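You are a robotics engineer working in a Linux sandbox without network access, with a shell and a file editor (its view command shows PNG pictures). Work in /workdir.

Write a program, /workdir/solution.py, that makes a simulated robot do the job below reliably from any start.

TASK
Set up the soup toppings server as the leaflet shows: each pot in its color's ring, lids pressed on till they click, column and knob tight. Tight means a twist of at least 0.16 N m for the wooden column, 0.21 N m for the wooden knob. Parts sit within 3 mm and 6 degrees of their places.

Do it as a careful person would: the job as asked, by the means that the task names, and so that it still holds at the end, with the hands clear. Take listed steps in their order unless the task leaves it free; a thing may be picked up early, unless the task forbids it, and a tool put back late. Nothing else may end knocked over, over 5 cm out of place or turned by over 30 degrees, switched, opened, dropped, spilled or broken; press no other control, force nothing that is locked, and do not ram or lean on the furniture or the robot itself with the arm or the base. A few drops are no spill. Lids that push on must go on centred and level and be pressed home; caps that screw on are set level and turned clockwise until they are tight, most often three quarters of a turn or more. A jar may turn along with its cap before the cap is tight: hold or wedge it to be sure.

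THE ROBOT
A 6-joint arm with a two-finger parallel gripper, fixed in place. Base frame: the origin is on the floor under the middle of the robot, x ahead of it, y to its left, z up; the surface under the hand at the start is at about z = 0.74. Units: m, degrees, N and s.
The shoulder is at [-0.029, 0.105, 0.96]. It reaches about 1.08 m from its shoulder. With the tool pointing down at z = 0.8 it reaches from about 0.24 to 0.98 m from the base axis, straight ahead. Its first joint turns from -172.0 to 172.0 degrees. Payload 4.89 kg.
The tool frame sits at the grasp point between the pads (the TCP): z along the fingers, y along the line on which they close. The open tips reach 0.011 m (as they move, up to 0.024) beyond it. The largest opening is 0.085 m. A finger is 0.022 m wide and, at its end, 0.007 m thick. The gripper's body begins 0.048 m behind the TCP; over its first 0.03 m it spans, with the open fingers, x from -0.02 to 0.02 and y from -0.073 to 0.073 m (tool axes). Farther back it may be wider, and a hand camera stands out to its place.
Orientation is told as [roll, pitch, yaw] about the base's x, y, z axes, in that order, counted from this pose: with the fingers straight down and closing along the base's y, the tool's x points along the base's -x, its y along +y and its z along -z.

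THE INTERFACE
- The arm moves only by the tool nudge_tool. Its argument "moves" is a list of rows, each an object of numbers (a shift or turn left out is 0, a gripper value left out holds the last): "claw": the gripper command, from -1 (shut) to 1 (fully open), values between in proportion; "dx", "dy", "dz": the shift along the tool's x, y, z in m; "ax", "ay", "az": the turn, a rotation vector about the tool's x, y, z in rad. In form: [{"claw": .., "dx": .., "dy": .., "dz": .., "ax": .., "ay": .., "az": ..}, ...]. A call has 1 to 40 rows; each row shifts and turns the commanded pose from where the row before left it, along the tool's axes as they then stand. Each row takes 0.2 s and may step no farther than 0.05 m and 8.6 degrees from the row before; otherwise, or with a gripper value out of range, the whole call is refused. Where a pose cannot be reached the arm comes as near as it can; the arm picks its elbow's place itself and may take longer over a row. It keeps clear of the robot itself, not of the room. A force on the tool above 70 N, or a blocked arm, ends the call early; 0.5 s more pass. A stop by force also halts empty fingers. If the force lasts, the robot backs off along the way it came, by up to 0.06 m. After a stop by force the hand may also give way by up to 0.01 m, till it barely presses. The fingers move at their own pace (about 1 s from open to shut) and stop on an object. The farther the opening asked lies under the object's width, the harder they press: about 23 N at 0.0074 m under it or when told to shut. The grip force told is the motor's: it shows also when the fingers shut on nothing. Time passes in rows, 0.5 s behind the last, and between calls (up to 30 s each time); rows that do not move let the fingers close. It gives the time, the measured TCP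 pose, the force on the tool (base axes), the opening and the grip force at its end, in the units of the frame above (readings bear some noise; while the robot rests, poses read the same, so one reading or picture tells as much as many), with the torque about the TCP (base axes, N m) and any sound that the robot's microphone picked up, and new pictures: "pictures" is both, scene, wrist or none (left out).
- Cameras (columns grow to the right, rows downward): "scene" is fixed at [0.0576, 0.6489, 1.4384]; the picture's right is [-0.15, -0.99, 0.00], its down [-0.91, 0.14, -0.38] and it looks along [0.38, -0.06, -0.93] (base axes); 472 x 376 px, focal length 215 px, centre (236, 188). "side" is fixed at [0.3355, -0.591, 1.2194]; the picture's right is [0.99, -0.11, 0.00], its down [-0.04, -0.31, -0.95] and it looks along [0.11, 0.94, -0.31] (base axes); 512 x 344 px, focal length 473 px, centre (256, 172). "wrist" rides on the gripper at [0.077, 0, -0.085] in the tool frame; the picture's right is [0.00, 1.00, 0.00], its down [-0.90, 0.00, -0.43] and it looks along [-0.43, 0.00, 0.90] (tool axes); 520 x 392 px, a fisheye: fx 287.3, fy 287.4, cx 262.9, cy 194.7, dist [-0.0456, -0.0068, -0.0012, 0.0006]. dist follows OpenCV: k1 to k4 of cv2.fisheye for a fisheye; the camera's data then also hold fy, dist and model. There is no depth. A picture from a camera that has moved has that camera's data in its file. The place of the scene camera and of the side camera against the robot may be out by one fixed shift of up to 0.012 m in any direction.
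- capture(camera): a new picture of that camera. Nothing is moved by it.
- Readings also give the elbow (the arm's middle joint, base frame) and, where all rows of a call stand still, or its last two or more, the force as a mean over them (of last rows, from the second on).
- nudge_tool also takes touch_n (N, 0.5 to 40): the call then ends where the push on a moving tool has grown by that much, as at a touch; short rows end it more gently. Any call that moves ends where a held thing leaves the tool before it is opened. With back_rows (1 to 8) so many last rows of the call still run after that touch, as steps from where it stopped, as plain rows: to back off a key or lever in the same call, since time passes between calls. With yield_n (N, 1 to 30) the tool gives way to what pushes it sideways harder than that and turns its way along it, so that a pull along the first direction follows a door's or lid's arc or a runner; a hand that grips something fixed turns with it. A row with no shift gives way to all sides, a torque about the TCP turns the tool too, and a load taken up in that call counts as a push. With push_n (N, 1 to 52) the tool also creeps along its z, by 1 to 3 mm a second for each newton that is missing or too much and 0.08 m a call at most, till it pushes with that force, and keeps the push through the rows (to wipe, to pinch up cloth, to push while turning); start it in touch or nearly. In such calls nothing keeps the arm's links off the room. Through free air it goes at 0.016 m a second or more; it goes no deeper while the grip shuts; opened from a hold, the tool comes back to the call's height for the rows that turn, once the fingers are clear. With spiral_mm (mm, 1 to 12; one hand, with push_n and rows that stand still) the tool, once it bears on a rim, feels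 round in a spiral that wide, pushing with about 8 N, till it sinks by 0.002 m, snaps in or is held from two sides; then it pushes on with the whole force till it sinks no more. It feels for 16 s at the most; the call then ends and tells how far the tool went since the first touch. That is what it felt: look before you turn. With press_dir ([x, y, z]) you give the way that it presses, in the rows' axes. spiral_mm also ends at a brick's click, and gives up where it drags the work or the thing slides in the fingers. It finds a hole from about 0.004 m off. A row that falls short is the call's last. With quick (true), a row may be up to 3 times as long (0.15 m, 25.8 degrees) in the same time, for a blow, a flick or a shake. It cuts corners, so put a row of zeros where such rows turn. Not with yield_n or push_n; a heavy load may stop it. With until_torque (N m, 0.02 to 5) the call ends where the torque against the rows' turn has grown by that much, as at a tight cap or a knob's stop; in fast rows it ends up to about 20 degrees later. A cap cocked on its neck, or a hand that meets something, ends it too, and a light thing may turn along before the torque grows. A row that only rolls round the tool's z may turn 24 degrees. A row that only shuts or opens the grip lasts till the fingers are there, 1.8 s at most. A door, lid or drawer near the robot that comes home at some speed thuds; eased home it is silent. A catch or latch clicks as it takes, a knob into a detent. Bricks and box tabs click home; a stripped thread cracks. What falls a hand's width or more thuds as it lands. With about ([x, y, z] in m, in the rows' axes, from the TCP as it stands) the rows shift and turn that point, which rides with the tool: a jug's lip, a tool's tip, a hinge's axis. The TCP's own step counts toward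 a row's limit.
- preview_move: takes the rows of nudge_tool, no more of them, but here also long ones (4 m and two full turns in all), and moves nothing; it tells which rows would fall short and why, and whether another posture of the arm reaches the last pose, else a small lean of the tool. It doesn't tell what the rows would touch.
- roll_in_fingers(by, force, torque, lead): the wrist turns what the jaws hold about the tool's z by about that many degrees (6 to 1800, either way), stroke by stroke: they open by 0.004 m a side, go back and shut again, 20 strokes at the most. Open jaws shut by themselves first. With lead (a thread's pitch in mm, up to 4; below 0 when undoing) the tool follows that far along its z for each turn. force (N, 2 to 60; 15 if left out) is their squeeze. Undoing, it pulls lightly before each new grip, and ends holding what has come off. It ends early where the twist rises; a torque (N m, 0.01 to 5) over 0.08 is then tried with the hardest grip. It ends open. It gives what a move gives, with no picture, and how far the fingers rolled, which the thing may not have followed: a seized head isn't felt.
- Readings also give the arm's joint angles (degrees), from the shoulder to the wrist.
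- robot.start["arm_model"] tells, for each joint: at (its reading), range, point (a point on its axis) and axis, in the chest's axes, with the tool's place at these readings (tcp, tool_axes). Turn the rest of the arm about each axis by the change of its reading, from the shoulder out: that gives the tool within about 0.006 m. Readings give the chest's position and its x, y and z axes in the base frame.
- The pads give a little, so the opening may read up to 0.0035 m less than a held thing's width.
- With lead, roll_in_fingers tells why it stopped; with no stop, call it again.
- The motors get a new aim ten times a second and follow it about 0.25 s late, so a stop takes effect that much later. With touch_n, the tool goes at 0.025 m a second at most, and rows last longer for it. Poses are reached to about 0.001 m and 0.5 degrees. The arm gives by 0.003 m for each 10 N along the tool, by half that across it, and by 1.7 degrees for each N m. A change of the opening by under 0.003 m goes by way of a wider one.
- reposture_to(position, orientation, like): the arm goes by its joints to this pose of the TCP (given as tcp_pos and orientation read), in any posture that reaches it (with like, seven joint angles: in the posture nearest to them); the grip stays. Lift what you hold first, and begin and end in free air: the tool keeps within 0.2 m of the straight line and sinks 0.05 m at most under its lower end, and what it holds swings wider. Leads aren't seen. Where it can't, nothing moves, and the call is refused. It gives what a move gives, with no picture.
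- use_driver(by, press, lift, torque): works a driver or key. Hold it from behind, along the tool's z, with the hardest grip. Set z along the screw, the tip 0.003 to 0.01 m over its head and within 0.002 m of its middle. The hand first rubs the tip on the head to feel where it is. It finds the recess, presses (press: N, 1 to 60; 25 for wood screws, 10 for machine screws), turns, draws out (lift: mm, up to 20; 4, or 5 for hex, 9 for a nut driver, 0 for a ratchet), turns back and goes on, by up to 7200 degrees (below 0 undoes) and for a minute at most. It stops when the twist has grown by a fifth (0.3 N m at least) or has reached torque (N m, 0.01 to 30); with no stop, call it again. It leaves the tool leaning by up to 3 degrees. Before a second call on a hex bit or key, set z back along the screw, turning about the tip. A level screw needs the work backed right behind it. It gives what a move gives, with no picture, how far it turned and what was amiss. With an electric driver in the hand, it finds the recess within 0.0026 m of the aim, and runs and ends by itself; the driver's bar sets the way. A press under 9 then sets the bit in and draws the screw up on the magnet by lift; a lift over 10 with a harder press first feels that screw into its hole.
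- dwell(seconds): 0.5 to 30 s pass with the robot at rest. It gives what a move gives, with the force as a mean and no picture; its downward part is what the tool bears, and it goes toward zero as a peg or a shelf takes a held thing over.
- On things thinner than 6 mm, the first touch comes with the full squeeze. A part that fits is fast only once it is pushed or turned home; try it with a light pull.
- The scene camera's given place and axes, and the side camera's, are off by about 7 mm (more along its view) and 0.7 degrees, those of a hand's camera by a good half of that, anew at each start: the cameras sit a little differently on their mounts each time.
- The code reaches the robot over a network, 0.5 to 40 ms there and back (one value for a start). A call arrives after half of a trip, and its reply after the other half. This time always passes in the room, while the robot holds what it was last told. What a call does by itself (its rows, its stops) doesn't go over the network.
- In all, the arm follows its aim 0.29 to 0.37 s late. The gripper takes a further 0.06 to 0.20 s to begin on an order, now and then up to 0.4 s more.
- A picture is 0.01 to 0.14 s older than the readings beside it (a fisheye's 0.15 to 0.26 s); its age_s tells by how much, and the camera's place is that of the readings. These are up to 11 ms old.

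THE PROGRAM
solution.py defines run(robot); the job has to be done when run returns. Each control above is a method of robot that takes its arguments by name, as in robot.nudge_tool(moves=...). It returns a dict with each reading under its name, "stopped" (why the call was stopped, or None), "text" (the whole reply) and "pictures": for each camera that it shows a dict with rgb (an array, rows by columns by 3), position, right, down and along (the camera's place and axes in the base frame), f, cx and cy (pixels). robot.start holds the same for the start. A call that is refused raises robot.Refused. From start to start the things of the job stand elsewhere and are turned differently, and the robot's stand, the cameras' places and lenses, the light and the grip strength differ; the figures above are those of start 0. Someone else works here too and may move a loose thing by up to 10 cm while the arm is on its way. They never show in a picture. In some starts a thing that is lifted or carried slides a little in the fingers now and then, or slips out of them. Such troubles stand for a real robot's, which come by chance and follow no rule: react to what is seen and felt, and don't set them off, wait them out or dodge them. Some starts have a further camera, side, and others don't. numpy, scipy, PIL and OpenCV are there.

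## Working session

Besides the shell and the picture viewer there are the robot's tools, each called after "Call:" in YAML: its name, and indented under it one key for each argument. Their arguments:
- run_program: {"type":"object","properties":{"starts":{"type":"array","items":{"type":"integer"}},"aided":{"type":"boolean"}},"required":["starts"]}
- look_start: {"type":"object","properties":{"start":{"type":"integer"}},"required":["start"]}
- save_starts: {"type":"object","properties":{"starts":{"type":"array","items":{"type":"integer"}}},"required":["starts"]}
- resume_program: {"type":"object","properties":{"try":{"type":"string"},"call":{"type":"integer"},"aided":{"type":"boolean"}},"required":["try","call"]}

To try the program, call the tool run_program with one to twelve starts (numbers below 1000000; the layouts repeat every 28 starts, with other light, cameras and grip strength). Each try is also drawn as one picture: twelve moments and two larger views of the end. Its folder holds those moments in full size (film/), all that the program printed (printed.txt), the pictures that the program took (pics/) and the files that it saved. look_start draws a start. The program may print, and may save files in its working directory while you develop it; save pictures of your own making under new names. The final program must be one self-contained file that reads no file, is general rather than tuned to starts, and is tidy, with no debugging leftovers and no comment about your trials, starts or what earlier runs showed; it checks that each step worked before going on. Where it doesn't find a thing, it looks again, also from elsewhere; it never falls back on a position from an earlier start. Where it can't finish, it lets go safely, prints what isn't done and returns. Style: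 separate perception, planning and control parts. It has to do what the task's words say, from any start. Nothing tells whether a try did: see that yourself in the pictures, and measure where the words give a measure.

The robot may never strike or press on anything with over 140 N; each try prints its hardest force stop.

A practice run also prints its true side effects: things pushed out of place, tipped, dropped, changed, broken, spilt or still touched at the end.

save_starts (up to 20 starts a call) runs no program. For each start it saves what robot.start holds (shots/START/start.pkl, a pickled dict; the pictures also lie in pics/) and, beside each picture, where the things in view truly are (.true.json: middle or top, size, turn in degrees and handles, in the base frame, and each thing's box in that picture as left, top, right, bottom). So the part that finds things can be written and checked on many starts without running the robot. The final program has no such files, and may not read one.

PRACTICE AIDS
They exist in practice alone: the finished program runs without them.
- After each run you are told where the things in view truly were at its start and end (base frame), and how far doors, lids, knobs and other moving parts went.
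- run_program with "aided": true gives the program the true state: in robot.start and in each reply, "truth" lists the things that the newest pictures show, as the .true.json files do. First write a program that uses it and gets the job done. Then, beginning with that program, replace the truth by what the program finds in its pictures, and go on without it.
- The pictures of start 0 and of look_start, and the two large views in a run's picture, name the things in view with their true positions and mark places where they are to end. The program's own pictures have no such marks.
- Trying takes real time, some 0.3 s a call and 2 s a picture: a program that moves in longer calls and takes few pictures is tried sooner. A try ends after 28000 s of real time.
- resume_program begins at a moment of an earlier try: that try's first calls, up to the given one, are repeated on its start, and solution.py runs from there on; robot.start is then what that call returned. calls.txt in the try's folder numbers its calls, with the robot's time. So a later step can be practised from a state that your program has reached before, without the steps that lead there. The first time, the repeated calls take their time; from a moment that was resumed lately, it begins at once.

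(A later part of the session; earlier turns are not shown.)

```bash
cd /workdir; cat src/e_find.py
```

```text
# ======================================================================================
# Perception: finding and measuring the things
# ======================================================================================

def ramp(values, low, high):
    return np.clip((values - low) / (high - low), 0, 1)


def to_hsv(rgb):
    """Hue in degrees, saturation and value from 0 to 1."""
    flat = np.asarray(rgb, np.float32).reshape(-1, 1, 3) / 255
    return np.moveaxis(cv2.cvtColor(flat, cv2.COLOR_RGB2HSV).reshape(np.shape(rgb)), -1, 0)


def chroma(rgb):
    """The colour without its brightness."""
    levels = np.log(rgb + 8)
    return levels - levels.mean(axis=-1, keepdims=True)


def paleness(rgb):
    _, saturation, value = to_hsv(rgb)
    return ramp(saturation, 0.36, 0.22) * ramp(value, 0.15, 0.3)


def tint(rgb, colour):
    """How much each pixel has the colour's hue."""
    hue, saturation, _ = to_hsv(rgb)
    width = {"yellow": 10, "orange": 9, "red": 12}.get(colour, 30)
    return np.exp(-0.5 * (wrap(hue - HUES[colour]) / width) ** 2) * ramp(saturation, 0.12, 0.4)


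def wood_colour(view):
    rgb = view.image[::5, ::5][view.free[::5, ::5] > 0]
    hue, saturation, value = to_hsv(rgb)
    wood = (hue > 10) & (hue < 45) & (saturation > 0.3) & (saturation < 0.75) & (value > 0.2)
    return np.median(rgb[wood] if wood.sum() > 20 else rgb, axis=0)


def relative_levels(view):
    """The logarithm of each pixel's colour over that of the table's wood."""
    return np.log((view.image + 8) / (wood_colour(view) + 8)).astype(np.float32)


def vividness(view):
    hue, _, value = to_hsv(view.image)
    white = paleness(view.image) * ramp(value, 0.45, 0.65) * ramp(np.abs(wrap(hue - HUES["purple"])), 60, 90)
    apart = np.linalg.norm(chroma(view.image) - chroma(wood_colour(view)), axis=2)
    return ramp(apart, 0.12, 0.35) * (1 - white)


def plainness(view):
    return paleness(view.image)


def whiteness(view):
    return relative_levels(view)[..., 2]


def darkness(view):
    """How much darker each pixel is than the wood round it."""
    grey = np.array([0.3, 0.59, 0.11])
    around = np.minimum(cv2.medianBlur((view.rgb @ grey).astype(np.uint8), 51), 1.15 * wood_colour(view) @ grey)
    return ramp(np.log((around + 8) / (view.image @ grey + 8)), 0.05, 0.6)


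def dark_wood(view):
    """How much each pixel is both darker and redder than the wood round it; a shadow is only darker."""
    red, green, _ = cv2.split(cv2.GaussianBlur(view.image, (0, 0), 1.0) + 4)
    ratio = np.clip(300 * np.log(red / green), 0, 255).astype(np.uint8)
    return np.sqrt(darkness(view) * ramp((ratio.astype(float) - cv2.medianBlur(ratio, 51)) / 300, 0.01, 0.11))


def greyness(view):
    """How much less coloured each pixel is than the wood round it."""
    saturation = to_hsv(view.image)[1]
    return ramp(cv2.medianBlur((255 * saturation).astype(np.uint8), 51) / 255 - saturation, 0.05, 0.3)


@functools.lru_cache(maxsize=32)
def woodiness(view):
    apart = np.linalg.norm(chroma(view.image) - chroma(wood_colour(view)), axis=2)
    return ramp(relative_levels(view).mean(axis=2), -0.9, -0.6) * ramp(apart, 0.4, 0.25)


def edge_directions(image, faint):
    """At each pixel, the cosine and sine of twice the edge normal's direction; they shrink where the edge is faint."""
    gx, gy = cv2.Sobel(image, -1, 1, 0, scale=1 / 8), cv2.Sobel(image, -1, 0, 1, scale=1 / 8)
    xx, yy, xy = (np.einsum("ijk,ijk->ij", a, b) for a, b in ((gx, gx), (gy, gy), (gx, gy)))
    return np.dstack([xx - yy, 2 * xy]) / (xx + yy + faint ** 2)[..., None]


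class Plan:
    """A square grid on the table, onto which pictures are laid as if seen from above."""

    COARSE = 8

    def __init__(self, centre, half, cell=0.0025):
        self.cell = cell
        count = int(np.ceil(2 * half / cell / self.COARSE))
        ticks = (np.arange(count) - (count - 1) / 2) * cell * self.COARSE
        self.coarse = np.stack(np.meshgrid(centre[0] + ticks, centre[1] + ticks), axis=-1)
        self.xy = self.fine(self.coarse)

    def fine(self, values):
        return cv2.resize(values.astype(np.float32), None, fx=self.COARSE, fy=self.COARSE)

    def lay(self, view, image, z):
        """The image's values on the level z, and how well the view shows each cell."""
        points = np.dstack([self.coarse, np.full(self.coarse.shape[:2], z)])
        pixels = self.fine(view.project(points))
        steepness = self.fine(unit(points - view.eye)[..., 2] ** 4)
        return (cv2.remap(image.astype(np.float32), pixels, None, cv2.INTER_LINEAR),
                cv2.remap(view.free, pixels, None, cv2.INTER_NEAREST) * steepness)

    def offsets(self, radius):
        """The places (x, y, 0) of a kernel's cells."""
        size = int(radius / self.cell) + 2
        y, x = np.mgrid[-size:size + 1, -size:size + 1] * self.cell
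        return np.dstack([x, y, 0 * x])

    @staticmethod
    def _filter(values, kernel):
        return cv2.filter2D(values.astype(np.float32), -1, kernel.astype(np.float32), borderType=cv2.BORDER_CONSTANT)

    def mosaic(self, views, images, z):
        """The images laid on the level z: their weighted sum and the sum of the weights."""
        laid = [self.lay(view, image, z) for view, image in zip(views, images)]
        return sum(values * weight for values, weight in laid), sum(weight for _, weight in laid)

    def mean(self, mosaic, kernel):
        """The mosaic's mean over the kernel's area round every cell."""
        return self._filter(mosaic[0], kernel) / (self._filter(mosaic[1], kernel) + 0.03 * kernel.sum())

    def band(self, inner, outer):
        radius = np.linalg.norm(self.offsets(outer), axis=2)
        return (radius >= inner) & (radius <= outer)

    def quarters(self, inner, outer):
        x, y, _ = np.moveaxis(self.offsets(outer), 2, 0)
        return [self.band(inner, outer) & side for side in (x >= abs(y), -x >= abs(y), y >= abs(x), -y >= abs(x))]

    def circle_votes(self, views, images, z, size):
        """How much of a circle round each cell runs along edges of the pictures."""
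        laid = [self.lay(view, image, z) for view, image in zip(views, images)]
        directions = sum(edge_directions(values, 0.06) * weight[..., None] for values, weight in laid)
        straight, diagonal = cv2.split(directions)
        weight = sum(weight for _, weight in laid)
        x, y, _ = np.moveaxis(self.offsets(size + self.cell), 2, 0)
        radius, angle = np.hypot(x, y), np.arctan2(y, x)
        kernel = np.exp(-0.5 * ((radius - size) / (0.6 * self.cell)) ** 2)
        kernel /= kernel.sum()
        votes = self._filter(straight, kernel * np.cos(2 * angle)) + self._filter(diagonal, kernel * np.sin(2 * angle))
        return votes / (self._filter(weight, kernel) + 0.15)

    def peaks(self, score, apart, least, count):
        """The cells with the highest scores, best first."""
        left, found = score.copy(), []
        while len(found) < count and left.max() > least:
            found.append(np.unravel_index(np.argmax(left), left.shape))
            left[np.linalg.norm(self.xy - self.xy[found[-1]], axis=-1) < apart] = -np.inf
        return found


RING_TOPS = np.array([apply(place, circle(0.0277, 0.008)) for place in RING_PLACES])


def ring_tints(pose, view):
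    """How much of each ring has its own colour in the picture."""
    points = apply(pose, RING_TOPS)
    rgb, seen = view.sample(view.project(points)), view.shows(points)
    return np.array([np.mean(tint(rgb[i], colour) * seen[i]) for i, colour in enumerate(HUES)])


def find_server(view, table):
    """The server's rough pose from one picture, with a score; (None, 0) where it does not show."""
    plan = Plan(view.on_level(view.centre, table), 0.8, 0.004)
    pale = plan.mosaic([view], [paleness(view.image)], table + SLAB_HEIGHT)
    contrast = plan.mean(pale, plan.band(0, 0.11)) - plan.mean(pale, plan.band(0.122, 0.145))
    best = None, 0.0
    for cell in plan.peaks(contrast, 0.08, 0.15, 5):
        pose = shift(*plan.xy[cell], table + SLAB_HEIGHT)
        for step, yaws in ((0.0, range(0, 360, 6)), (0.006, (-6, 0, 6)), (0.003, (-3, 0, 3)), (0.0015, (-1, 0, 1))):
            shifts = set(itertools.product((-step, 0, step), (-step, 0, step), (0,)))
            pose = max((moved(pose, s) @ turn("z", yaw) for s in sorted(shifts) for yaw in yaws),
                       key=lambda p: ring_tints(p, view).sum())
        score = float(np.sort(ring_tints(pose, view))[:4].mean())
        if score > best[1]:
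            best = pose, score
    return best


def showing(views, server):
    """The views that show most of the server."""
    return [view for view in views if view.shows(apply(server, circle(SLAB.radius))).mean() > 0.6]


def fit_server(server, views, others):
    """The server's pose fitted to the views from a rough one."""
    server = slide_search(SERVER, server, views, 0.016, step=0.002, blur=2.5, spacing=0.004, others=others)
    return fit_edges(SERVER, server, views, (0.01, 0.01, 0, 0, 0, 3), (4, 2.5, 1.5, 1), spacing=0.004, others=others)


def calibrate(server, views):
    """The server's pose and the hand camera's mount, fitted to views from several sides."""
    server = fit_edges(SERVER, server, views, (0.01, 0.01, 0.005, 0, 0, 3), blurs=(6, 4), spacing=0.004)
    server = fit_edges(SERVER, server, views, (0.01, 0.01, 0.01, 0, 0, 3), blurs=(4, 2.5, 1.5, 1, 0.7),
                       mount_spread=(0.004, 0.5), spacing=0.003)
    return server, views[0].mount


def server_is_at(server, views, others):
    """Whether the views show the server at this pose."""
    pose = fit_edges(SERVER, server, views, (0.003, 0.003, 0, 0, 0, 1), (4, 2, 1), spacing=0.003, others=others)
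    match = edge_score(SERVER, pose, views, spacing=0.003, others=others)
    print("SERVER", np.round(place_of(inverse(server) @ pose) * 1000, 1), round(wrap(yaw_of(pose) - yaw_of(server)), 2), round(match, 2))
    return match > 0.25 and np.linalg.norm(apply(pose, RING_TOPS) - apply(server, RING_TOPS), axis=2).max() < 0.003


def fit_border(views, images, pose, marks, stages):
    """The pose near the given one at which the images are highest inside a flat thing's border and lowest outside.

    marks are points on the border, each with its inward direction. Each stage of the search has
    a step, the counts of steps along x and y, an angle and the count of turns by that angle.
    """
    def score(poses, inset):
        points = np.array([[point + side * inset * np.array(inward) for side in (1, -1)] for point, inward in marks])
        points = np.einsum("nij,pkj->npki", poses[:, :3, :3], points) + poses[:, None, None, :3, 3]
        total = count = 0
        for view, image in zip(views, images):
            pixels = view.project(points)
            values, seen = view.sample(pixels, np.float32(image)), view.sample(pixels, view.free).min(axis=2)
            seen *= view.in_picture(pixels).all(axis=2)
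            total, count = total + (values[..., 0] - values[..., 1]) * seen, count + seen
        return (total / (count + 0.3)).mean(axis=1)

    for step, counts, twist, turns in stages:
        grid = itertools.product(*(range(-n, n + 1) for n in counts + (turns,)))
        twists = {k: turn("z", k * twist) for k in range(-turns, turns + 1)}
        poses = np.array([pose @ shift(i * step, j * step) @ twists[k] for i, j, k in grid])
        pose = poses[np.argmax(score(poses, step + 0.002))]
    return pose


def find_leaflet(views, server, facing):
    """The pose of the leaflet that stands somewhere behind the server."""
    half = LEAFLET_WIDTH / 2
    marks = [(np.array([0, y, 0]), LEAFLET_SLOPE) for y in np.linspace(-0.9 * half, 0.9 * half, 8)]
    marks += [(s * LEAFLET_SLOPE + (0, side * half, 0), (0, -side, 0)) for s in (0.02, 0.05, 0.08) for side in (-1, 1)]
    images = [paleness(view.image) * ramp(whiteness(view), 0.3, 0.6) for view in views]
    guess = raised(frame(place_of(server)), -SLAB_HEIGHT) @ turn("z", facing) @ shift(0.28)
    stages = (0.02, (9, 11), 5.0, 6), (0.007, (3, 3), 1.5, 3), (0.002, (4, 4), 0.4, 4)
    return fit_border(views, images, guess, marks, stages)


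def find_table_top(views, leaflet):
    """The pose of the table top's middle, with x toward its back, where the leaflet stands."""
    half = np.array([TABLE_DEPTH, TABLE_WIDTH, 0]) / 2
    marks = [(half * (side * np.array(normal) + share * np.array(course)), -side * np.array(normal))
             for normal, course in itertools.permutations([(1, 0, 0), (0, 1, 0)])
             for side in (-1, 1) for share in (-0.9, -0.7, -0.5, 0.5, 0.7, 0.9)]
    stages = (0.025, (6, 8), 3.0, 5), (0.007, (4, 4), 0.8, 4)
    redness = [np.log(np.maximum(view.image[..., 0] - view.image[..., 1], 0) + 20) for view in views]
    return fit_border(views, redness, leaflet @ shift(-TABLE_DEPTH / 4), marks, stages)


@dataclasses.dataclass
class Look:
    """How a kind of part stands out from the table."""
    feature: object
    surface: object           # which pixels may show it, whatever lies round it
    bands: list               # height, the band that has the feature, and the bands that have not
    rim: tuple = ()           # radius and height of a clear circle
    may_lean: bool = False    # it may rest with one side on a board's edge
    lying: object = None      # its feature when it lies on its side, if it can
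    may_flip: bool = False    # its outline tells when it is upside down
    contrast: float = 10.0    # the colour step that makes an edge
    match: float = 0.33       # the least share of its outline that must lie on edges


LOOKS = {
    "pot": Look(vividness, vividness, [(0.015, (0, 0.022), (0.035, 0.05)), (0.045, (0, 0.024), (0.03, 0.045))],
                (0.025, 0.0475), may_lean=True, lying=vividness),
    "lid": Look(whiteness, plainness, [(0.011, (0.019, 0.027), (0, 0.013), (0.034, 0.042))],
                (0.029, 0.010), may_lean=True, may_flip=True, match=0.4),
    "dish": Look(whiteness, plainness, [(0.02, (0, 0.045), (0.056, 0.07))],
                 (0.05, 0.022), may_lean=True, may_flip=True, match=0.42),
    "column": Look(dark_wood, dark_wood, [(h, (0, 0.01), (0.018, 0.032)) for h in (0.015, 0.04, 0.065, 0.09)],
                   lying=dark_wood),
    "spoon": Look(dark_wood, plainness, [(h, (0, 0.007), (0.012, 0.022)) for h in (0.004, 0.012)],
                  lying=greyness, match=0.28),
    "knob": Look(dark_wood, dark_wood, [(0.01, (0, 0.009), (0.018, 0.03)), (0.03, (0, 0.013), (0.02, 0.032))],
                 (0.014, 0.036), lying=dark_wood, may_flip=True, contrast=5.0, match=0.36),
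}


def free_cells(kind, views, plan, scene, without):
    """Where on the table a part of this kind may be, given the known things."""
    size = SHAPES[kind].radius
    wood = plan.mosaic(views, [woodiness(view) for view in views], scene.table)
    free = plan.mean(wood, plan.band(size + 0.004, size + 0.05)) > 0.3
    cells = np.dstack([plan.xy, np.full(free.shape, scene.table)])
    free &= (scene.leaflet_distance(cells) > 0.01) & (scene.edge_distance(cells, front=True) > 0.012)
< truncated lines 306-483 >
...part.kind != "pot":
        return guesses
    own, found = list(HUES).index(part.colour), []
    for guess in guesses:
        guess.tints = pot_tints(guess, scene.solids(part))
        apart = {pot: np.linalg.norm(guess.tints - pot.tints) for pot in scene.all_of("pot")}
        # Seen from above, a wall mirrors the wood and may look grey; a clear outline then has to do.
        if (guess.tints[own] > 0.05 or guess.match > 0.45) and apart[part] < max(2 * min(apart.values()), 0.3):
            found.append(guess)
    return sorted(found, key=lambda guess: -guess.match - guess.tints[own])


def read_label(part, views, others):
    """The pot's pose turned so that the label lies on its -y, and whether the views settle that."""
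    total, weight, options = np.zeros(180), np.zeros(180), fit_options(part, others)
    for view in views:
        pose = fit_edges(part.body, part.pose, [view], (0.001, 0.001, 0, 0, 0, 0), (1.5, 0.8), **options)
        rgb, w = pot_side(pose, view, (0.020, 0.023, 0.026, 0.029, 0.038, 0.041), neighbours(part, others))
        band, wall = chroma(rgb[:4].mean(axis=0)), chroma(rgb[4:].mean(axis=0))
        paper = ramp(np.linalg.norm(band - wall, axis=1) / np.maximum(np.linalg.norm(wall, axis=1), 0.3), 0.25, 0.7)
        total, weight = total + paper * w ** 2, weight + w ** 2
    yaws = np.arange(0, 360, 0.5)
    label = ramp(np.abs(wrap(np.arange(0, 360, 2) - yaws[:, None] + 90)), LABEL_ARC / 2 + 3, LABEL_ARC / 2 - 3)
    misfit = np.sum(weight * (label - total / np.maximum(weight, 1e-9)) ** 2, axis=1)
    yaw = np.degrees(np.angle(np.sum(np.exp(1j * np.radians(yaws) - (misfit - misfit.min()) / 0.5))))
    margin = misfit[np.abs(wrap(yaws - yaw)) > 9].min() - misfit.min()
    return part.pose @ turn("z", yaw), float(margin)


def is_credible(part, scene, without=None):
    """Whether the part, as measured, matches the pictures, rests on the table or a board, and overlaps nothing."""
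    axis = apply(part.pose, np.linspace(0.1, 0.9, 4)[:, None] * part.shape.height * UP)
    gap = min(shape.distance(apply(inverse(pose), axis)).min() for shape, pose in scene.solids(without))
    return (part.match >= LOOKS[part.kind].match and -0.007 < part.lowest - scene.table < BOARD + 0.007
            and gap > 0.5 * part.shape.outline[1, 0])


def candidates(kind, views, plan, scene, count, lying, without=None):
    """One after the other, credible parts of this kind, standing or lying, where no known thing is."""
    others, spot = scene.solids(without), spot_lying if lying else spot_standing
    allowed = free_cells(kind, views, plan, scene, without)
    for pose in spot(kind, [view.masked(others) for view in views], plan, scene.table, allowed, count):
        part = Part(kind, pose, in_holder=kind == "spoon" and not lying, strayed=without is not None)
        shown = best_views(part, views)
        if len(shown) > 1:
            part = measure(part, shown, scene, without, 1.0 if without else LOOKS[kind].match + 0.08)
            if is_credible(part, scene, without):
                part.pose = moved(part.pose, max(scene.table - part.lowest, 0) * UP)
                yield part


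def distinct(parts):
    """The parts, best match first, without those that lie where a better one does."""
    parts = sorted(parts, key=lambda part: -part.match)
    return [part for i, part in enumerate(parts)
            if all(flat_distance(part.middle, other.middle) > part.shape.radius + 0.01 for other in parts[:i])]


def detect(kind, views, plan, scene, count):
    """Up to count more parts of this kind, best first; those that stand are sought first."""
    found = []
    for lying in (False, True)[:1 + bool(LOOKS[kind].lying)]:
        for part in candidates(kind, views, plan, scene, count + (3 if lying else 15), lying):
            found = distinct(found + [part])
            if len(found) >= count and found[count - 1].match > LOOKS[kind].match + 0.05:
                return found[:count]
    return found[:count]


def whereabouts(part, views, plan, scene):
    """The part as it may now stand or lie, the likeliest guess first."""
    found = [guess for lying in (False, True)[:1 + bool(LOOKS[part.kind].lying)]
             for guess in candidates(part.kind, views, plan, scene, 4 if lying else 6, lying, part)]
    return coloured_like(part, distinct(found), scene)


def name_colours(scene):
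    """Gives each pot its own colour, so that they match best as a whole."""
    pots = scene.all_of("pot")
    for pot in pots:
        pot.tints = pot_tints(pot, scene.solids(pot))
    costs = -np.log(np.reshape([pot.tints for pot in pots], (-1, len(HUES))) + 0.01)
    for row, column in zip(*linear_sum_assignment(costs)):
        pots[row].colour = list(HUES)[column]


BOWL_MATCH = 0.38    # the least share of a bowl's outline that must lie on edges


def read_bowl(part, views, play):
    """The spoon's pose, turned about its handle and shifted by up to play to fit its bowl, and how well that fits."""
    ticks = np.linspace(-play, play, 1 + 2 * min(round(play / 0.0003), 9))
    shifts = np.array([(x, y, 0) for x in ticks for y in ticks if np.hypot(x, y) <= play + 1e-6])
    views = [view for view in views if view.shows(apply(part.pose, BOWL.centre), 30)]

    def support(pose):
        total = np.zeros(len(shifts))
        for view in views:
            points, tangents, _ = BOWL.edges(apply(inverse(pose), view.eye), 0.00195)
            probe = EdgeProbe(view, apply(pose, points), tangents @ pose[:3, :3].T, 4 + round(4000 * play), 6.0)
            total += probe.support(shifts @ probe.gain.T, 1.0) / len(points) / len(views)
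        return total

    poses = [part.pose @ turn("z", yaw) for yaw in range(0, 360, 2)]
    scores = np.array([support(pose) for pose in poses])
    best = np.argmax(sum(np.roll(scores.max(axis=1), k) for k in range(-2, 3)))
    return moved(poses[best], shifts[np.argmax(scores[best])]), float(scores[best].max())


def measure_fallen_spoon(spoon, views, scene):
    """The pose of a spoon that does not stand, fitted to its handle and its bowl, and how well they fit."""
    body, options = body_of(spoon.shape) + body_of(BOWL), fit_options(spoon, scene.solids(spoon))
    pose, match = read_bowl(spoon, views, play=0.004)
    match /= max(share_in_sight(body_of(BOWL), pose, views, options["others"]), 0.45)
    pose = fit_edges(body, pose, views, (0.002, 0.002, 0.003, 4, 4, 4), (2, 1.2, 0.8),
                     prior=spoon.pose @ turn("z", yaw_of(inverse(spoon.pose) @ pose)), **options)
    middle, axis = apply(pose, spoon.shape.height / 2 * UP), pose[:3, 2]
    # Shiny metal tells its slant badly and seems to lie a little too low; both together tell whether it lies flat.
    afloat = wrap(middle[2] - scene.table - spoon.shape.outline[1, 0] + 0.001, BOARD) - 0.001
    if lean_of(pose) > (84 if abs(afloat) < 0.0024 else 87.5) and middle[2] < scene.table + 2 * BOARD:
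        flat = frame(middle - afloat * UP, swing(axis, axis * (1, 1, 0)) @ pose[:3, :3])
        pose = fit_edges(body, flat @ shift(z=-spoon.shape.height / 2), views, (0.002, 0.002, 0, 0, 0, 3),
                         (2, 1.2, 0.8), **options)
    level = along(place_of(pose), pose[:3, 2])
    return level @ turn("z", round(yaw_of(inverse(level) @ pose), -1)), max(match, (match + spoon.match) / 2)


def match_of(part, views, others):
    return edge_score(part.body, part.pose, views, **fit_options(part, others))


def examine(part, views, scene):
    """The part as close views show it, at or near its known place; None if the last view does not show it there."""
    others = scene.solids(part)
    options = fit_options(part, others)
    pose = slide_search(part.body, part.pose, views, 0.012, step=0.0015, blur=2.0, **options)
    earlier = part.views[:3] if flat_distance(place_of(pose), place_of(part.pose)) < 0.004 else []
    seen = measure(dataclasses.replace(part, pose=pose), views + earlier, scene, part)
    for level in (scene.table, scene.table + BOARD):
        if lean_of(seen.pose) < 1 and abs(seen.lowest - level) < 0.003:
            rested = moved(seen.pose, (level - seen.lowest) * UP)
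            seen.pose = fit_edges(part.body, rested, views, (0.002, 0.002, 0, 0, 0, 0), (2.0, 1.2, 0.8), **options)
    seen.match = match_of(seen, views[-1:], others)
    seen.pose = moved(seen.pose, max(scene.table - seen.lowest, 0) * UP)
    return seen if seen.match > 0.85 * LOOKS[part.kind].match and is_at_rest(seen, scene, part) else None


def measure_hold(part, hold, view):
    """The held part's pose in the tool frame; it may have slid down between the pads, or swung round them."""
    views, options = [view.from_tool()], fit_options(part, [])
    down = -view.tool[2, :3] * (1, 0, 1)
    pinch = shift(z=fingertip_reach(view.opening) - 0.008)

    def swung(pivot, sag=0.0):
        return pinch @ turn("x", sag) @ turn("y", pivot) @ inverse(pinch) @ hold

    def best_fit(starts, spread, blurs=(3, 1.8, 1.0, 0.8)):
        poses = [fit_edges(part.body, start, views, spread, blurs, **options) for start in starts]
        return max(((pose, edge_score(part.body, pose, views, **options)) for pose in poses), key=lambda fit: fit[1])

    if part.kind == "dish":
        # It is held by its wall alone, so it may also sag and slide outward.
        starts = [swung(pivot, sag) for pivot in (0, -10, 10) for sag in (0, -6, 6, -12, 12)]
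        pose, match = best_fit(starts, (0.004, 0.004, 0.004, 5, 5, 5), (6, 4, 2.5, 1.5, 1.0, 0.8))
        change = place_of(pose) - place_of(hold)
        print("HOLDS", round(match, 2), np.round(change * 1000, 1))
        if match < 0.35:
            return hold
        return pose if np.linalg.norm(change) > 0.0035 else moved(hold, change / 2)
    unmoved, match = best_fit([hold], (0.0003, 0.0003, 0.0002, 0.3, 0.3, 0))
    starts = [moved(swung(pivot), slid * down)
              for pivot in (0, -6, 6, -12, 12, -20, 20) for slid in np.arange(0, 0.025, 0.002)]
    starts.sort(key=lambda pose: -edge_score(part.body, pose, views, blur=2.5, **options))
    pose, other_match = best_fit(starts[:6], (0.0003, 0.0003, 0.0005, 0.3, 1.0, 0))
    print("HOLDS", round(match, 2), round(other_match, 2), np.round(place_of(unmoved) - place_of(hold), 4) * 1000, np.round(place_of(pose) - place_of(hold), 4) * 1000, round(angle_between(pose[:3, 2], hold[:3, 2]), 1))
    if other_match > match + 0.08:
        return pose
    return moved(hold, 0.5 * (place_of(unmoved) - place_of(hold)) * (1, 0, 0))


def shows_handle(holds):
    """Whether the hand camera sees the handle of a spoon that is held like this, past its bowl and the fingers."""
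    return holds[..., 0, 2] < 0.3


def pinch_height(hold):
    """How far over its foot the fingertips cross the held spoon."""
    return apply(inverse(hold), fingertip_reach(0) * UP)[2]


def sight_foot(hold, views):
    """Points in the tool frame along the line of sight to the held spoon's foot; None if it does not show.

    The handle's edges are those that stay put in the picture while the things behind it shift from view to view.
    """
    camera, radius = views[-1].from_tool(), 0.0039    # the handle tapers a little toward its foot
    edges = np.mean([edge_directions(np.log(view.image + 30), 0.02) for view in views], axis=0)
    edges = cv2.GaussianBlur(edges, (0, 0), 0.7)

    def votes(poses, points, tangents):
        points, tangents = (np.einsum("nij,kj->nki", poses[:, :3, :3], vectors) for vectors in (points, tangents))
        pixels = camera.project(points + poses[:, None, :3, 3])
        x, y = np.moveaxis(unit(camera.project(points + poses[:, None, :3, 3] + 1e-4 * tangents) - pixels), -1, 0)
        straight, diagonal = np.moveaxis(camera.sample(pixels, edges), -1, 0)
        return np.mean(np.maximum(straight * (y * y - x * x) - diagonal * 2 * x * y, 0), axis=1)

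    def sides(poses, low, high):
        points = [(0, side * (radius + 0.01 * z), z) for side in (-1, 1) for z in np.linspace(low, high, 8)]
        return votes(poses, points, [UP] * len(points))

    # The spoon's frame is turned about its handle so that its y lies along the tool's; its -x then faces the camera.
    pinch = frame(apply(hold, pinch_height(hold) * UP), swing(-UP, hold[:3, 2])) @ POINTING_DOWN
    poses = np.array([pinch @ turn("xy", angles) @ shift(z=-pinch_height(hold))
                      for angles in itertools.product(np.arange(-5, 5.1, 0.5), np.arange(-24, 24.1, 0.4))])
    fingertips = camera.project(np.array([0.014, 0, fingertip_reach(0)]))
    poses = poses[camera.project(poses[:, :3, 3])[:, 1] < fingertips[1]]
    arc = np.array([heading(angle) for angle in range(120, 241, 15)])
    scores = (votes(poses, radius * arc, np.cross(UP, arc)) + sides(poses, 0.001, 0.01) + sides(poses, 0.01, 0.035)
              - sides(poses, -0.016, -0.006))
    foot = place_of(poses[np.argmax(scores)])
    print("FOOT", round(scores.max(), 2), round(scores[np.linalg.norm(poses[:, :3, 3] - foot, axis=1) > 0.004].max(), 2), np.round((foot - place_of(hold)) * 1000, 1))
    if scores.max() < 0.8:
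        return None
    return camera.eye + np.arange(0.1, 0.25, 0.0005)[:, None] * unit(foot - camera.eye)


def swung_onto(hold, sight, least, most):
    """The held spoon's pose in the tool frame, swung as little as puts its foot on the line of sight.

    It may have slid down by least to most; that is allowed for, but left out of the pose.
    """
    if sight is None:
        return hold
    pinch = apply(hold, pinch_height(hold) * UP)
    slides = np.linalg.norm(sight - pinch, axis=1) - pinch_height(hold)
    sideways = np.linalg.norm(np.cross(sight - pinch, hold[:3, 2]), axis=1)
    best = np.argmin(sideways + 10 * np.abs(slides - np.clip(slides, least, most)))
    if sideways[best] < 0.0013:
        return hold
    return frame(pinch, swing(hold[:3, 2], pinch - sight[best])) @ moved(hold, -pinch)


def measure_spoon_hold(hold, views):
    """The pose in the tool frame of a spoon that hangs from the fingers, and the line of sight to its foot."""
    farthest = SPOON_SHOULDER
    if views[-1].opening < 1.6 * SHAPES["spoon"].outline[1, 0]:
        # The handle has slid out of the fingers, and they have caught the bowl.
        hold, farthest = hold @ shift(z=min(pinch_height(hold) - SPOON_SHOULDER - 0.006, 0)), BOWL.centre[2]
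    sight = sight_foot(hold, views) if shows_handle(hold) else None
    pinch = pinch_height(hold)
    return swung_onto(hold, sight, min(SPOON_SHOULDER - pinch, 0), farthest - pinch), sight


def measure_seated(part, seat, views, others, rise=0.002):
    """The part's pose as the views show it at its seat, and how well it matches."""
    seated = dataclasses.replace(part, pose=seat)
    pose = fit_edges(part.body, seat, views, (0.002, 0.002, rise, 0, 0, 0), blurs_for(seated, views, 0.003),
                     **fit_options(seated, others))
    return pose, match_of(dataclasses.replace(part, pose=pose), views, others)
```

```bash
cd /workdir; cat src/k_lookout.py
```

```text
# ======================================================================================
# Task: looking round
# ======================================================================================

SURVEY_HEIGHT = 1.06
# Distance from the robot, and bearing from the server's.
SURVEY_STOPS = [(0.45, -14), (0.45, -44), (0.68, -46), (0.80, -32), (0.80, -15),
                (0.80, 15), (0.80, 32), (0.68, 46), (0.45, 44), (0.45, 14)]
# Yaw from the server's bearing, pitch, roll and distance.
CALIBRATION_STOPS = [(-110, 10, 0, 0.29), (-50, 25, 0, 0.25), (0, -10, 0, 0.27), (0, 10, 20, 0.28),
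                     (50, 25, 0, 0.30), (110, 10, -15, 0.26)]
SEARCH_STOPS = [(-120, -5, 0, 0.32), (-60, -8, 0, 0.32), (0, 15, 0, 0.36), (0, -12, 0, 0.32),
                (60, -8, 0, 0.32), (120, -5, 0, 0.32)]


class Lookout:
    """Takes the hand, with its camera, from place to place, and keeps the scene up to date."""

    def __init__(self, arm):
        self.arm = arm
        self.scene = Scene(shift(*arm.pose[:2, 3], TABLE_GUESS + SLAB_HEIGHT))
        self.planner = Planner(arm.kinematics, self.scene)
        self.held = self.hold = None    # the part in the hand, and its pose in the tool frame
        self.sight = None               # the line of sight to a held spoon's foot

    def note_hold(self, part=None, hold=None):
        self.held, self.hold, self.sight, self.arm.carrying = part, hold, None, part is not None

    def bearing_of(self, point):
        return bearing(point - self.arm.kinematics.origin)

    def travel(self, goal, opening=None):
        """Goes to the goal by a clear way; the last leg starts afresh from the measured pose."""
        arm, widest = self.arm, max(self.arm.opening, opening or 0.0)
        for _ in range(3):
            corners = self.planner.route(arm.pose, goal, widest, self.held, self.hold)
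            if corners is None:
                break
            corners = [pose for pose, before in zip(corners, [arm.pose] + corners)
                       if not np.allclose(pose, before, atol=1e-4)] or [goal]
            stopped = len(corners) > 1 and arm.move(*corners[:-1], opening=opening)
            stopped = stopped or arm.move(goal, step=0.035, opening=opening)
            if self.held and arm.opening < 0.35 * HANDLING[self.held.kind].width:
                raise Dropped("the fingers are empty")
            if not stopped:
                return
            if stopped != OUT_OF_REACH:
                raise Trouble(f"the hand was stopped on its way: {stopped}")
            easier = self.planner.easier_pose(arm.pose, widest, self.held, self.hold)
            if easier is not None:
                arm.move(easier, step=0.02)
        raise NoWay("no clear way for the hand")

    def look_from(self, pose, opening=None):
        self.travel(pose, opening)
        return self.arm.view()

    def look_round(self, poses):
        """Views from those of the poses that the hand can get to."""
        views = []
        for pose in poses:
            with contextlib.suppress(NoWay):
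                views.append(self.look_from(pose, None if self.held else FULL_OPENING))
        return views

    def look_at(self, point, stops, part=None):
        """Views of the point; each stop is a yaw from its bearing, a pitch, a roll and a distance."""
        poses = [self.planner.viewpoint(point, self.bearing_of(point) + yaw, *rest, part) for yaw, *rest in stops]
        return self.look_round(pose for pose in poses if pose is not None)

    def high_pose(self, distance, direction, yaw=0.0, height=SURVEY_HEIGHT):
        xy = (self.arm.kinematics.origin + distance * heading(direction))[:2]
        return tool_pose((*xy, height), direction + yaw)

    def sweep(self, yaw=0.0, height=SURVEY_HEIGHT):
        """Views of the whole table."""
        middle = self.bearing_of(place_of(self.scene.server))
        poses = [self.high_pose(distance, middle + aside, yaw, height) for distance, aside in SURVEY_STOPS]
        return self.look_round(pose for pose in poses if self.planner.is_free(pose, FULL_OPENING))

    def sweeps(self):
        """Ever new sets of views of the table, lower than the first and from other sides."""
        for yaw, height in ((35, 0.96), (-35, 0.98), (0, 0.93)):
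            yield self.sweep(yaw, height)

    def spot_server(self, guess):
        """The server's rough pose, sought from high up: first where it is guessed, then farther round."""
        for aside, distance in ((0, 0.5), (0, 0.62), (-30, 0.5), (30, 0.5), (60, 0.5), (-60, 0.5)):
            view = self.look_from(self.high_pose(distance, self.bearing_of(guess) + aside))
            pose, score = find_server(view, self.scene.table)
            if score > 0.15:
                return pose
        raise Trouble("the server is not to be seen")

    def survey(self):
        """Finds the server, the leaflet, the table's edges and the parts, and fits the hand camera's mount."""
        arm, scene = self.arm, self.scene
        guess, _ = find_server(View(arm.robot.start["pictures"]["scene"]), TABLE_GUESS)
        arm.move(raised(arm.pose, max(SURVEY_HEIGHT - arm.pose[2, 3], 0)), opening=FULL_OPENING)
        scene.server = self.spot_server(place_of(arm.pose if guess is None else guess))
        views = self.sweep()
        facing = self.bearing_of(place_of(scene.server))
        scene.leaflet = find_leaflet(views, scene.server, facing)
        scene.table_top = find_table_top(views, scene.leaflet)
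        scene.server = fit_server(scene.server, showing(views, scene.server), ())
        views += self.look_at(place_of(scene.server), CALIBRATION_STOPS)
        scene.server, arm.mount = calibrate(scene.server, showing(views, scene.server))
        for view in views:
            view.mount = arm.mount
        scene.leaflet = find_leaflet(views, scene.server, facing)
        self.add_parts(views)
        # An edge of the table or of a board can pass for a lying part, so one sweep is not enough to tell.
        scene.parts = [part for part in scene.parts if not part.lying]
        self.seek(set(COUNTS), views)

    def add_parts(self, views):
        """Looks in the views for the parts that are not yet known."""
        scene = self.scene
        plan = Plan(place_of(scene.server), 0.72)
        for kind, count in scene.missing().items():
            scene.parts += detect(kind, views, plan, scene, count)
            if kind == "pot":
                name_colours(scene)

    def seek(self, kinds, views=()):
        """Sweeps the table till all the parts of these kinds are known; returns whether they are."""
        sweeps = self.sweeps()
        while kinds & self.scene.missing().keys():
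            more = next(sweeps, None)
            if more is None:
                return False
            self.add_parts([*views, *more])
        return True

    def need_all(self, kind):
        if not self.seek({kind}):
            raise Trouble(f"a {kind} is not to be seen")

    def guesses(self, part, near):
        """Where a lost part may be: round the given place, then round the server, then on the whole table."""
        scene, server = self.scene, place_of(self.scene.server)
        for spot in [near, server][:1 + (flat_distance(near, server) > 0.05)]:
            views = self.look_at(np.r_[spot[:2], server[2]], SEARCH_STOPS)
            yield from whereabouts(part, views, Plan(spot, 0.28), scene)[:2]
            yield from perches(part, views, spot, scene)[:3]
        for views in self.sweeps():
            yield from whereabouts(part, views, Plan(server, 0.72), scene)[:3]

    def search(self, part, near):
        """Finds a part anew that is not where it was."""
        for guess in self.guesses(part, near):
            part.pose, part.views, part.strayed = guess.pose, guess.views, True
            part.in_holder, part.perched = guess.in_holder, guess.perched
            if self.confirm(part, self.close_views(part)):
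                return
        raise Trouble(f"the {part.name} is not to be seen")

    def close_views(self, part):
        """Views of the part from close by; of one that has fallen, from all round."""
        if not (part.lying or part.perched):
            return self.look_at(part.middle, [(-45, -5, 0, 0.2), (30, -5, 0, 0.2)], part)
        lengthways = wrap(bearing(part.pose[:3, 2]) - self.bearing_of(part.middle), 180)
        yaws = sorted((wrap(lengthways + aside) for aside in (-40, 40, 180)), key=abs, reverse=True)
        return self.look_at(part.middle, [(yaw, -15, 0, 0.19) for yaw in yaws], part)

    def confirm(self, part, views):
        """Whether close views show the part about where it is thought to be; if so, it is measured in them."""
        views = [view for view in views if share_in_sight(part.body, part.pose, [view], self.scene.solids(part)) > 0.4]
        seen = examine(part, views, self.scene) if views else None
        if seen is None:
            return False
        part.pose, part.views, part.match = seen.pose, seen.views, seen.match
        if part.kind == "pot" and not part.lying:
            part.pose, _ = read_label(part, part.views, self.scene.solids(part))
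        if part.kind != "spoon":
            return True
        if part.in_holder:
            pose, match = read_bowl(part, views, play=0.0009)
            part.pose = frame(place_of(part.pose), pose[:3, :3])
        else:
            part.pose, match = measure_fallen_spoon(part, views, self.scene)
        print("INBOWL", round(match, 2))
        if match > BOWL_MATCH or (part.in_holder and self.check_spoon(part)):
            return True
        self.scene.vacate(part)
        return False

    def check_spoon(self, spoon):
        """Whether pictures show the bowl where the spoon stands; if so, its pose is turned as they show it."""
        edgeways = wrap(yaw_of(spoon.pose) - self.bearing_of(spoon.middle), 180)
        for stops in ([(edgeways, 17), (edgeways, -8)], [(-45, -5), (30, -5)], [(-15, -15), (70, 5)]):
            views = self.look_at(apply(spoon.pose, BOWL.centre), [(yaw, pitch, 0, 0.17) for yaw, pitch in stops])
            pose, spoon.match = read_bowl(spoon, views, play=0.0027)
            print("BOWL", round(wrap(yaw_of(pose) - yaw_of(self.scene.server))), round(spoon.match, 2), np.round((place_of(pose) - place_of(spoon.pose)) * 1000, 1))
            if spoon.match > BOWL_MATCH:
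                spoon.pose = frame(place_of(spoon.pose), pose[:3, :3])
                return True
        spoon.match = 0.0
        return False

    def check_server(self, view):
        """Whether the view shows the server where it was; if not, it is measured anew from several sides."""
        scene = self.scene

        def others():
            return [solid for part in scene.parts if part.placed for solid in solids_of(part.body, part.pose)]

        if server_is_at(scene.server, [view], others() + solids_of(self.held.body, self.arm.pose @ self.hold)):
            return True
        for spot in (lambda _: scene.server, self.spot_server):
            scene.move_server(spot(place_of(scene.server)))
            views = self.look_at(place_of(scene.server), [(yaw, 5, 0, 0.34) for yaw in (-100, -35, 35, 100)])
            pose = fit_server(scene.server, views, others())
            if server_is_at(pose, views, others()):
                scene.move_server(pose)
                return False
        raise Trouble("the server is not to be seen")
```

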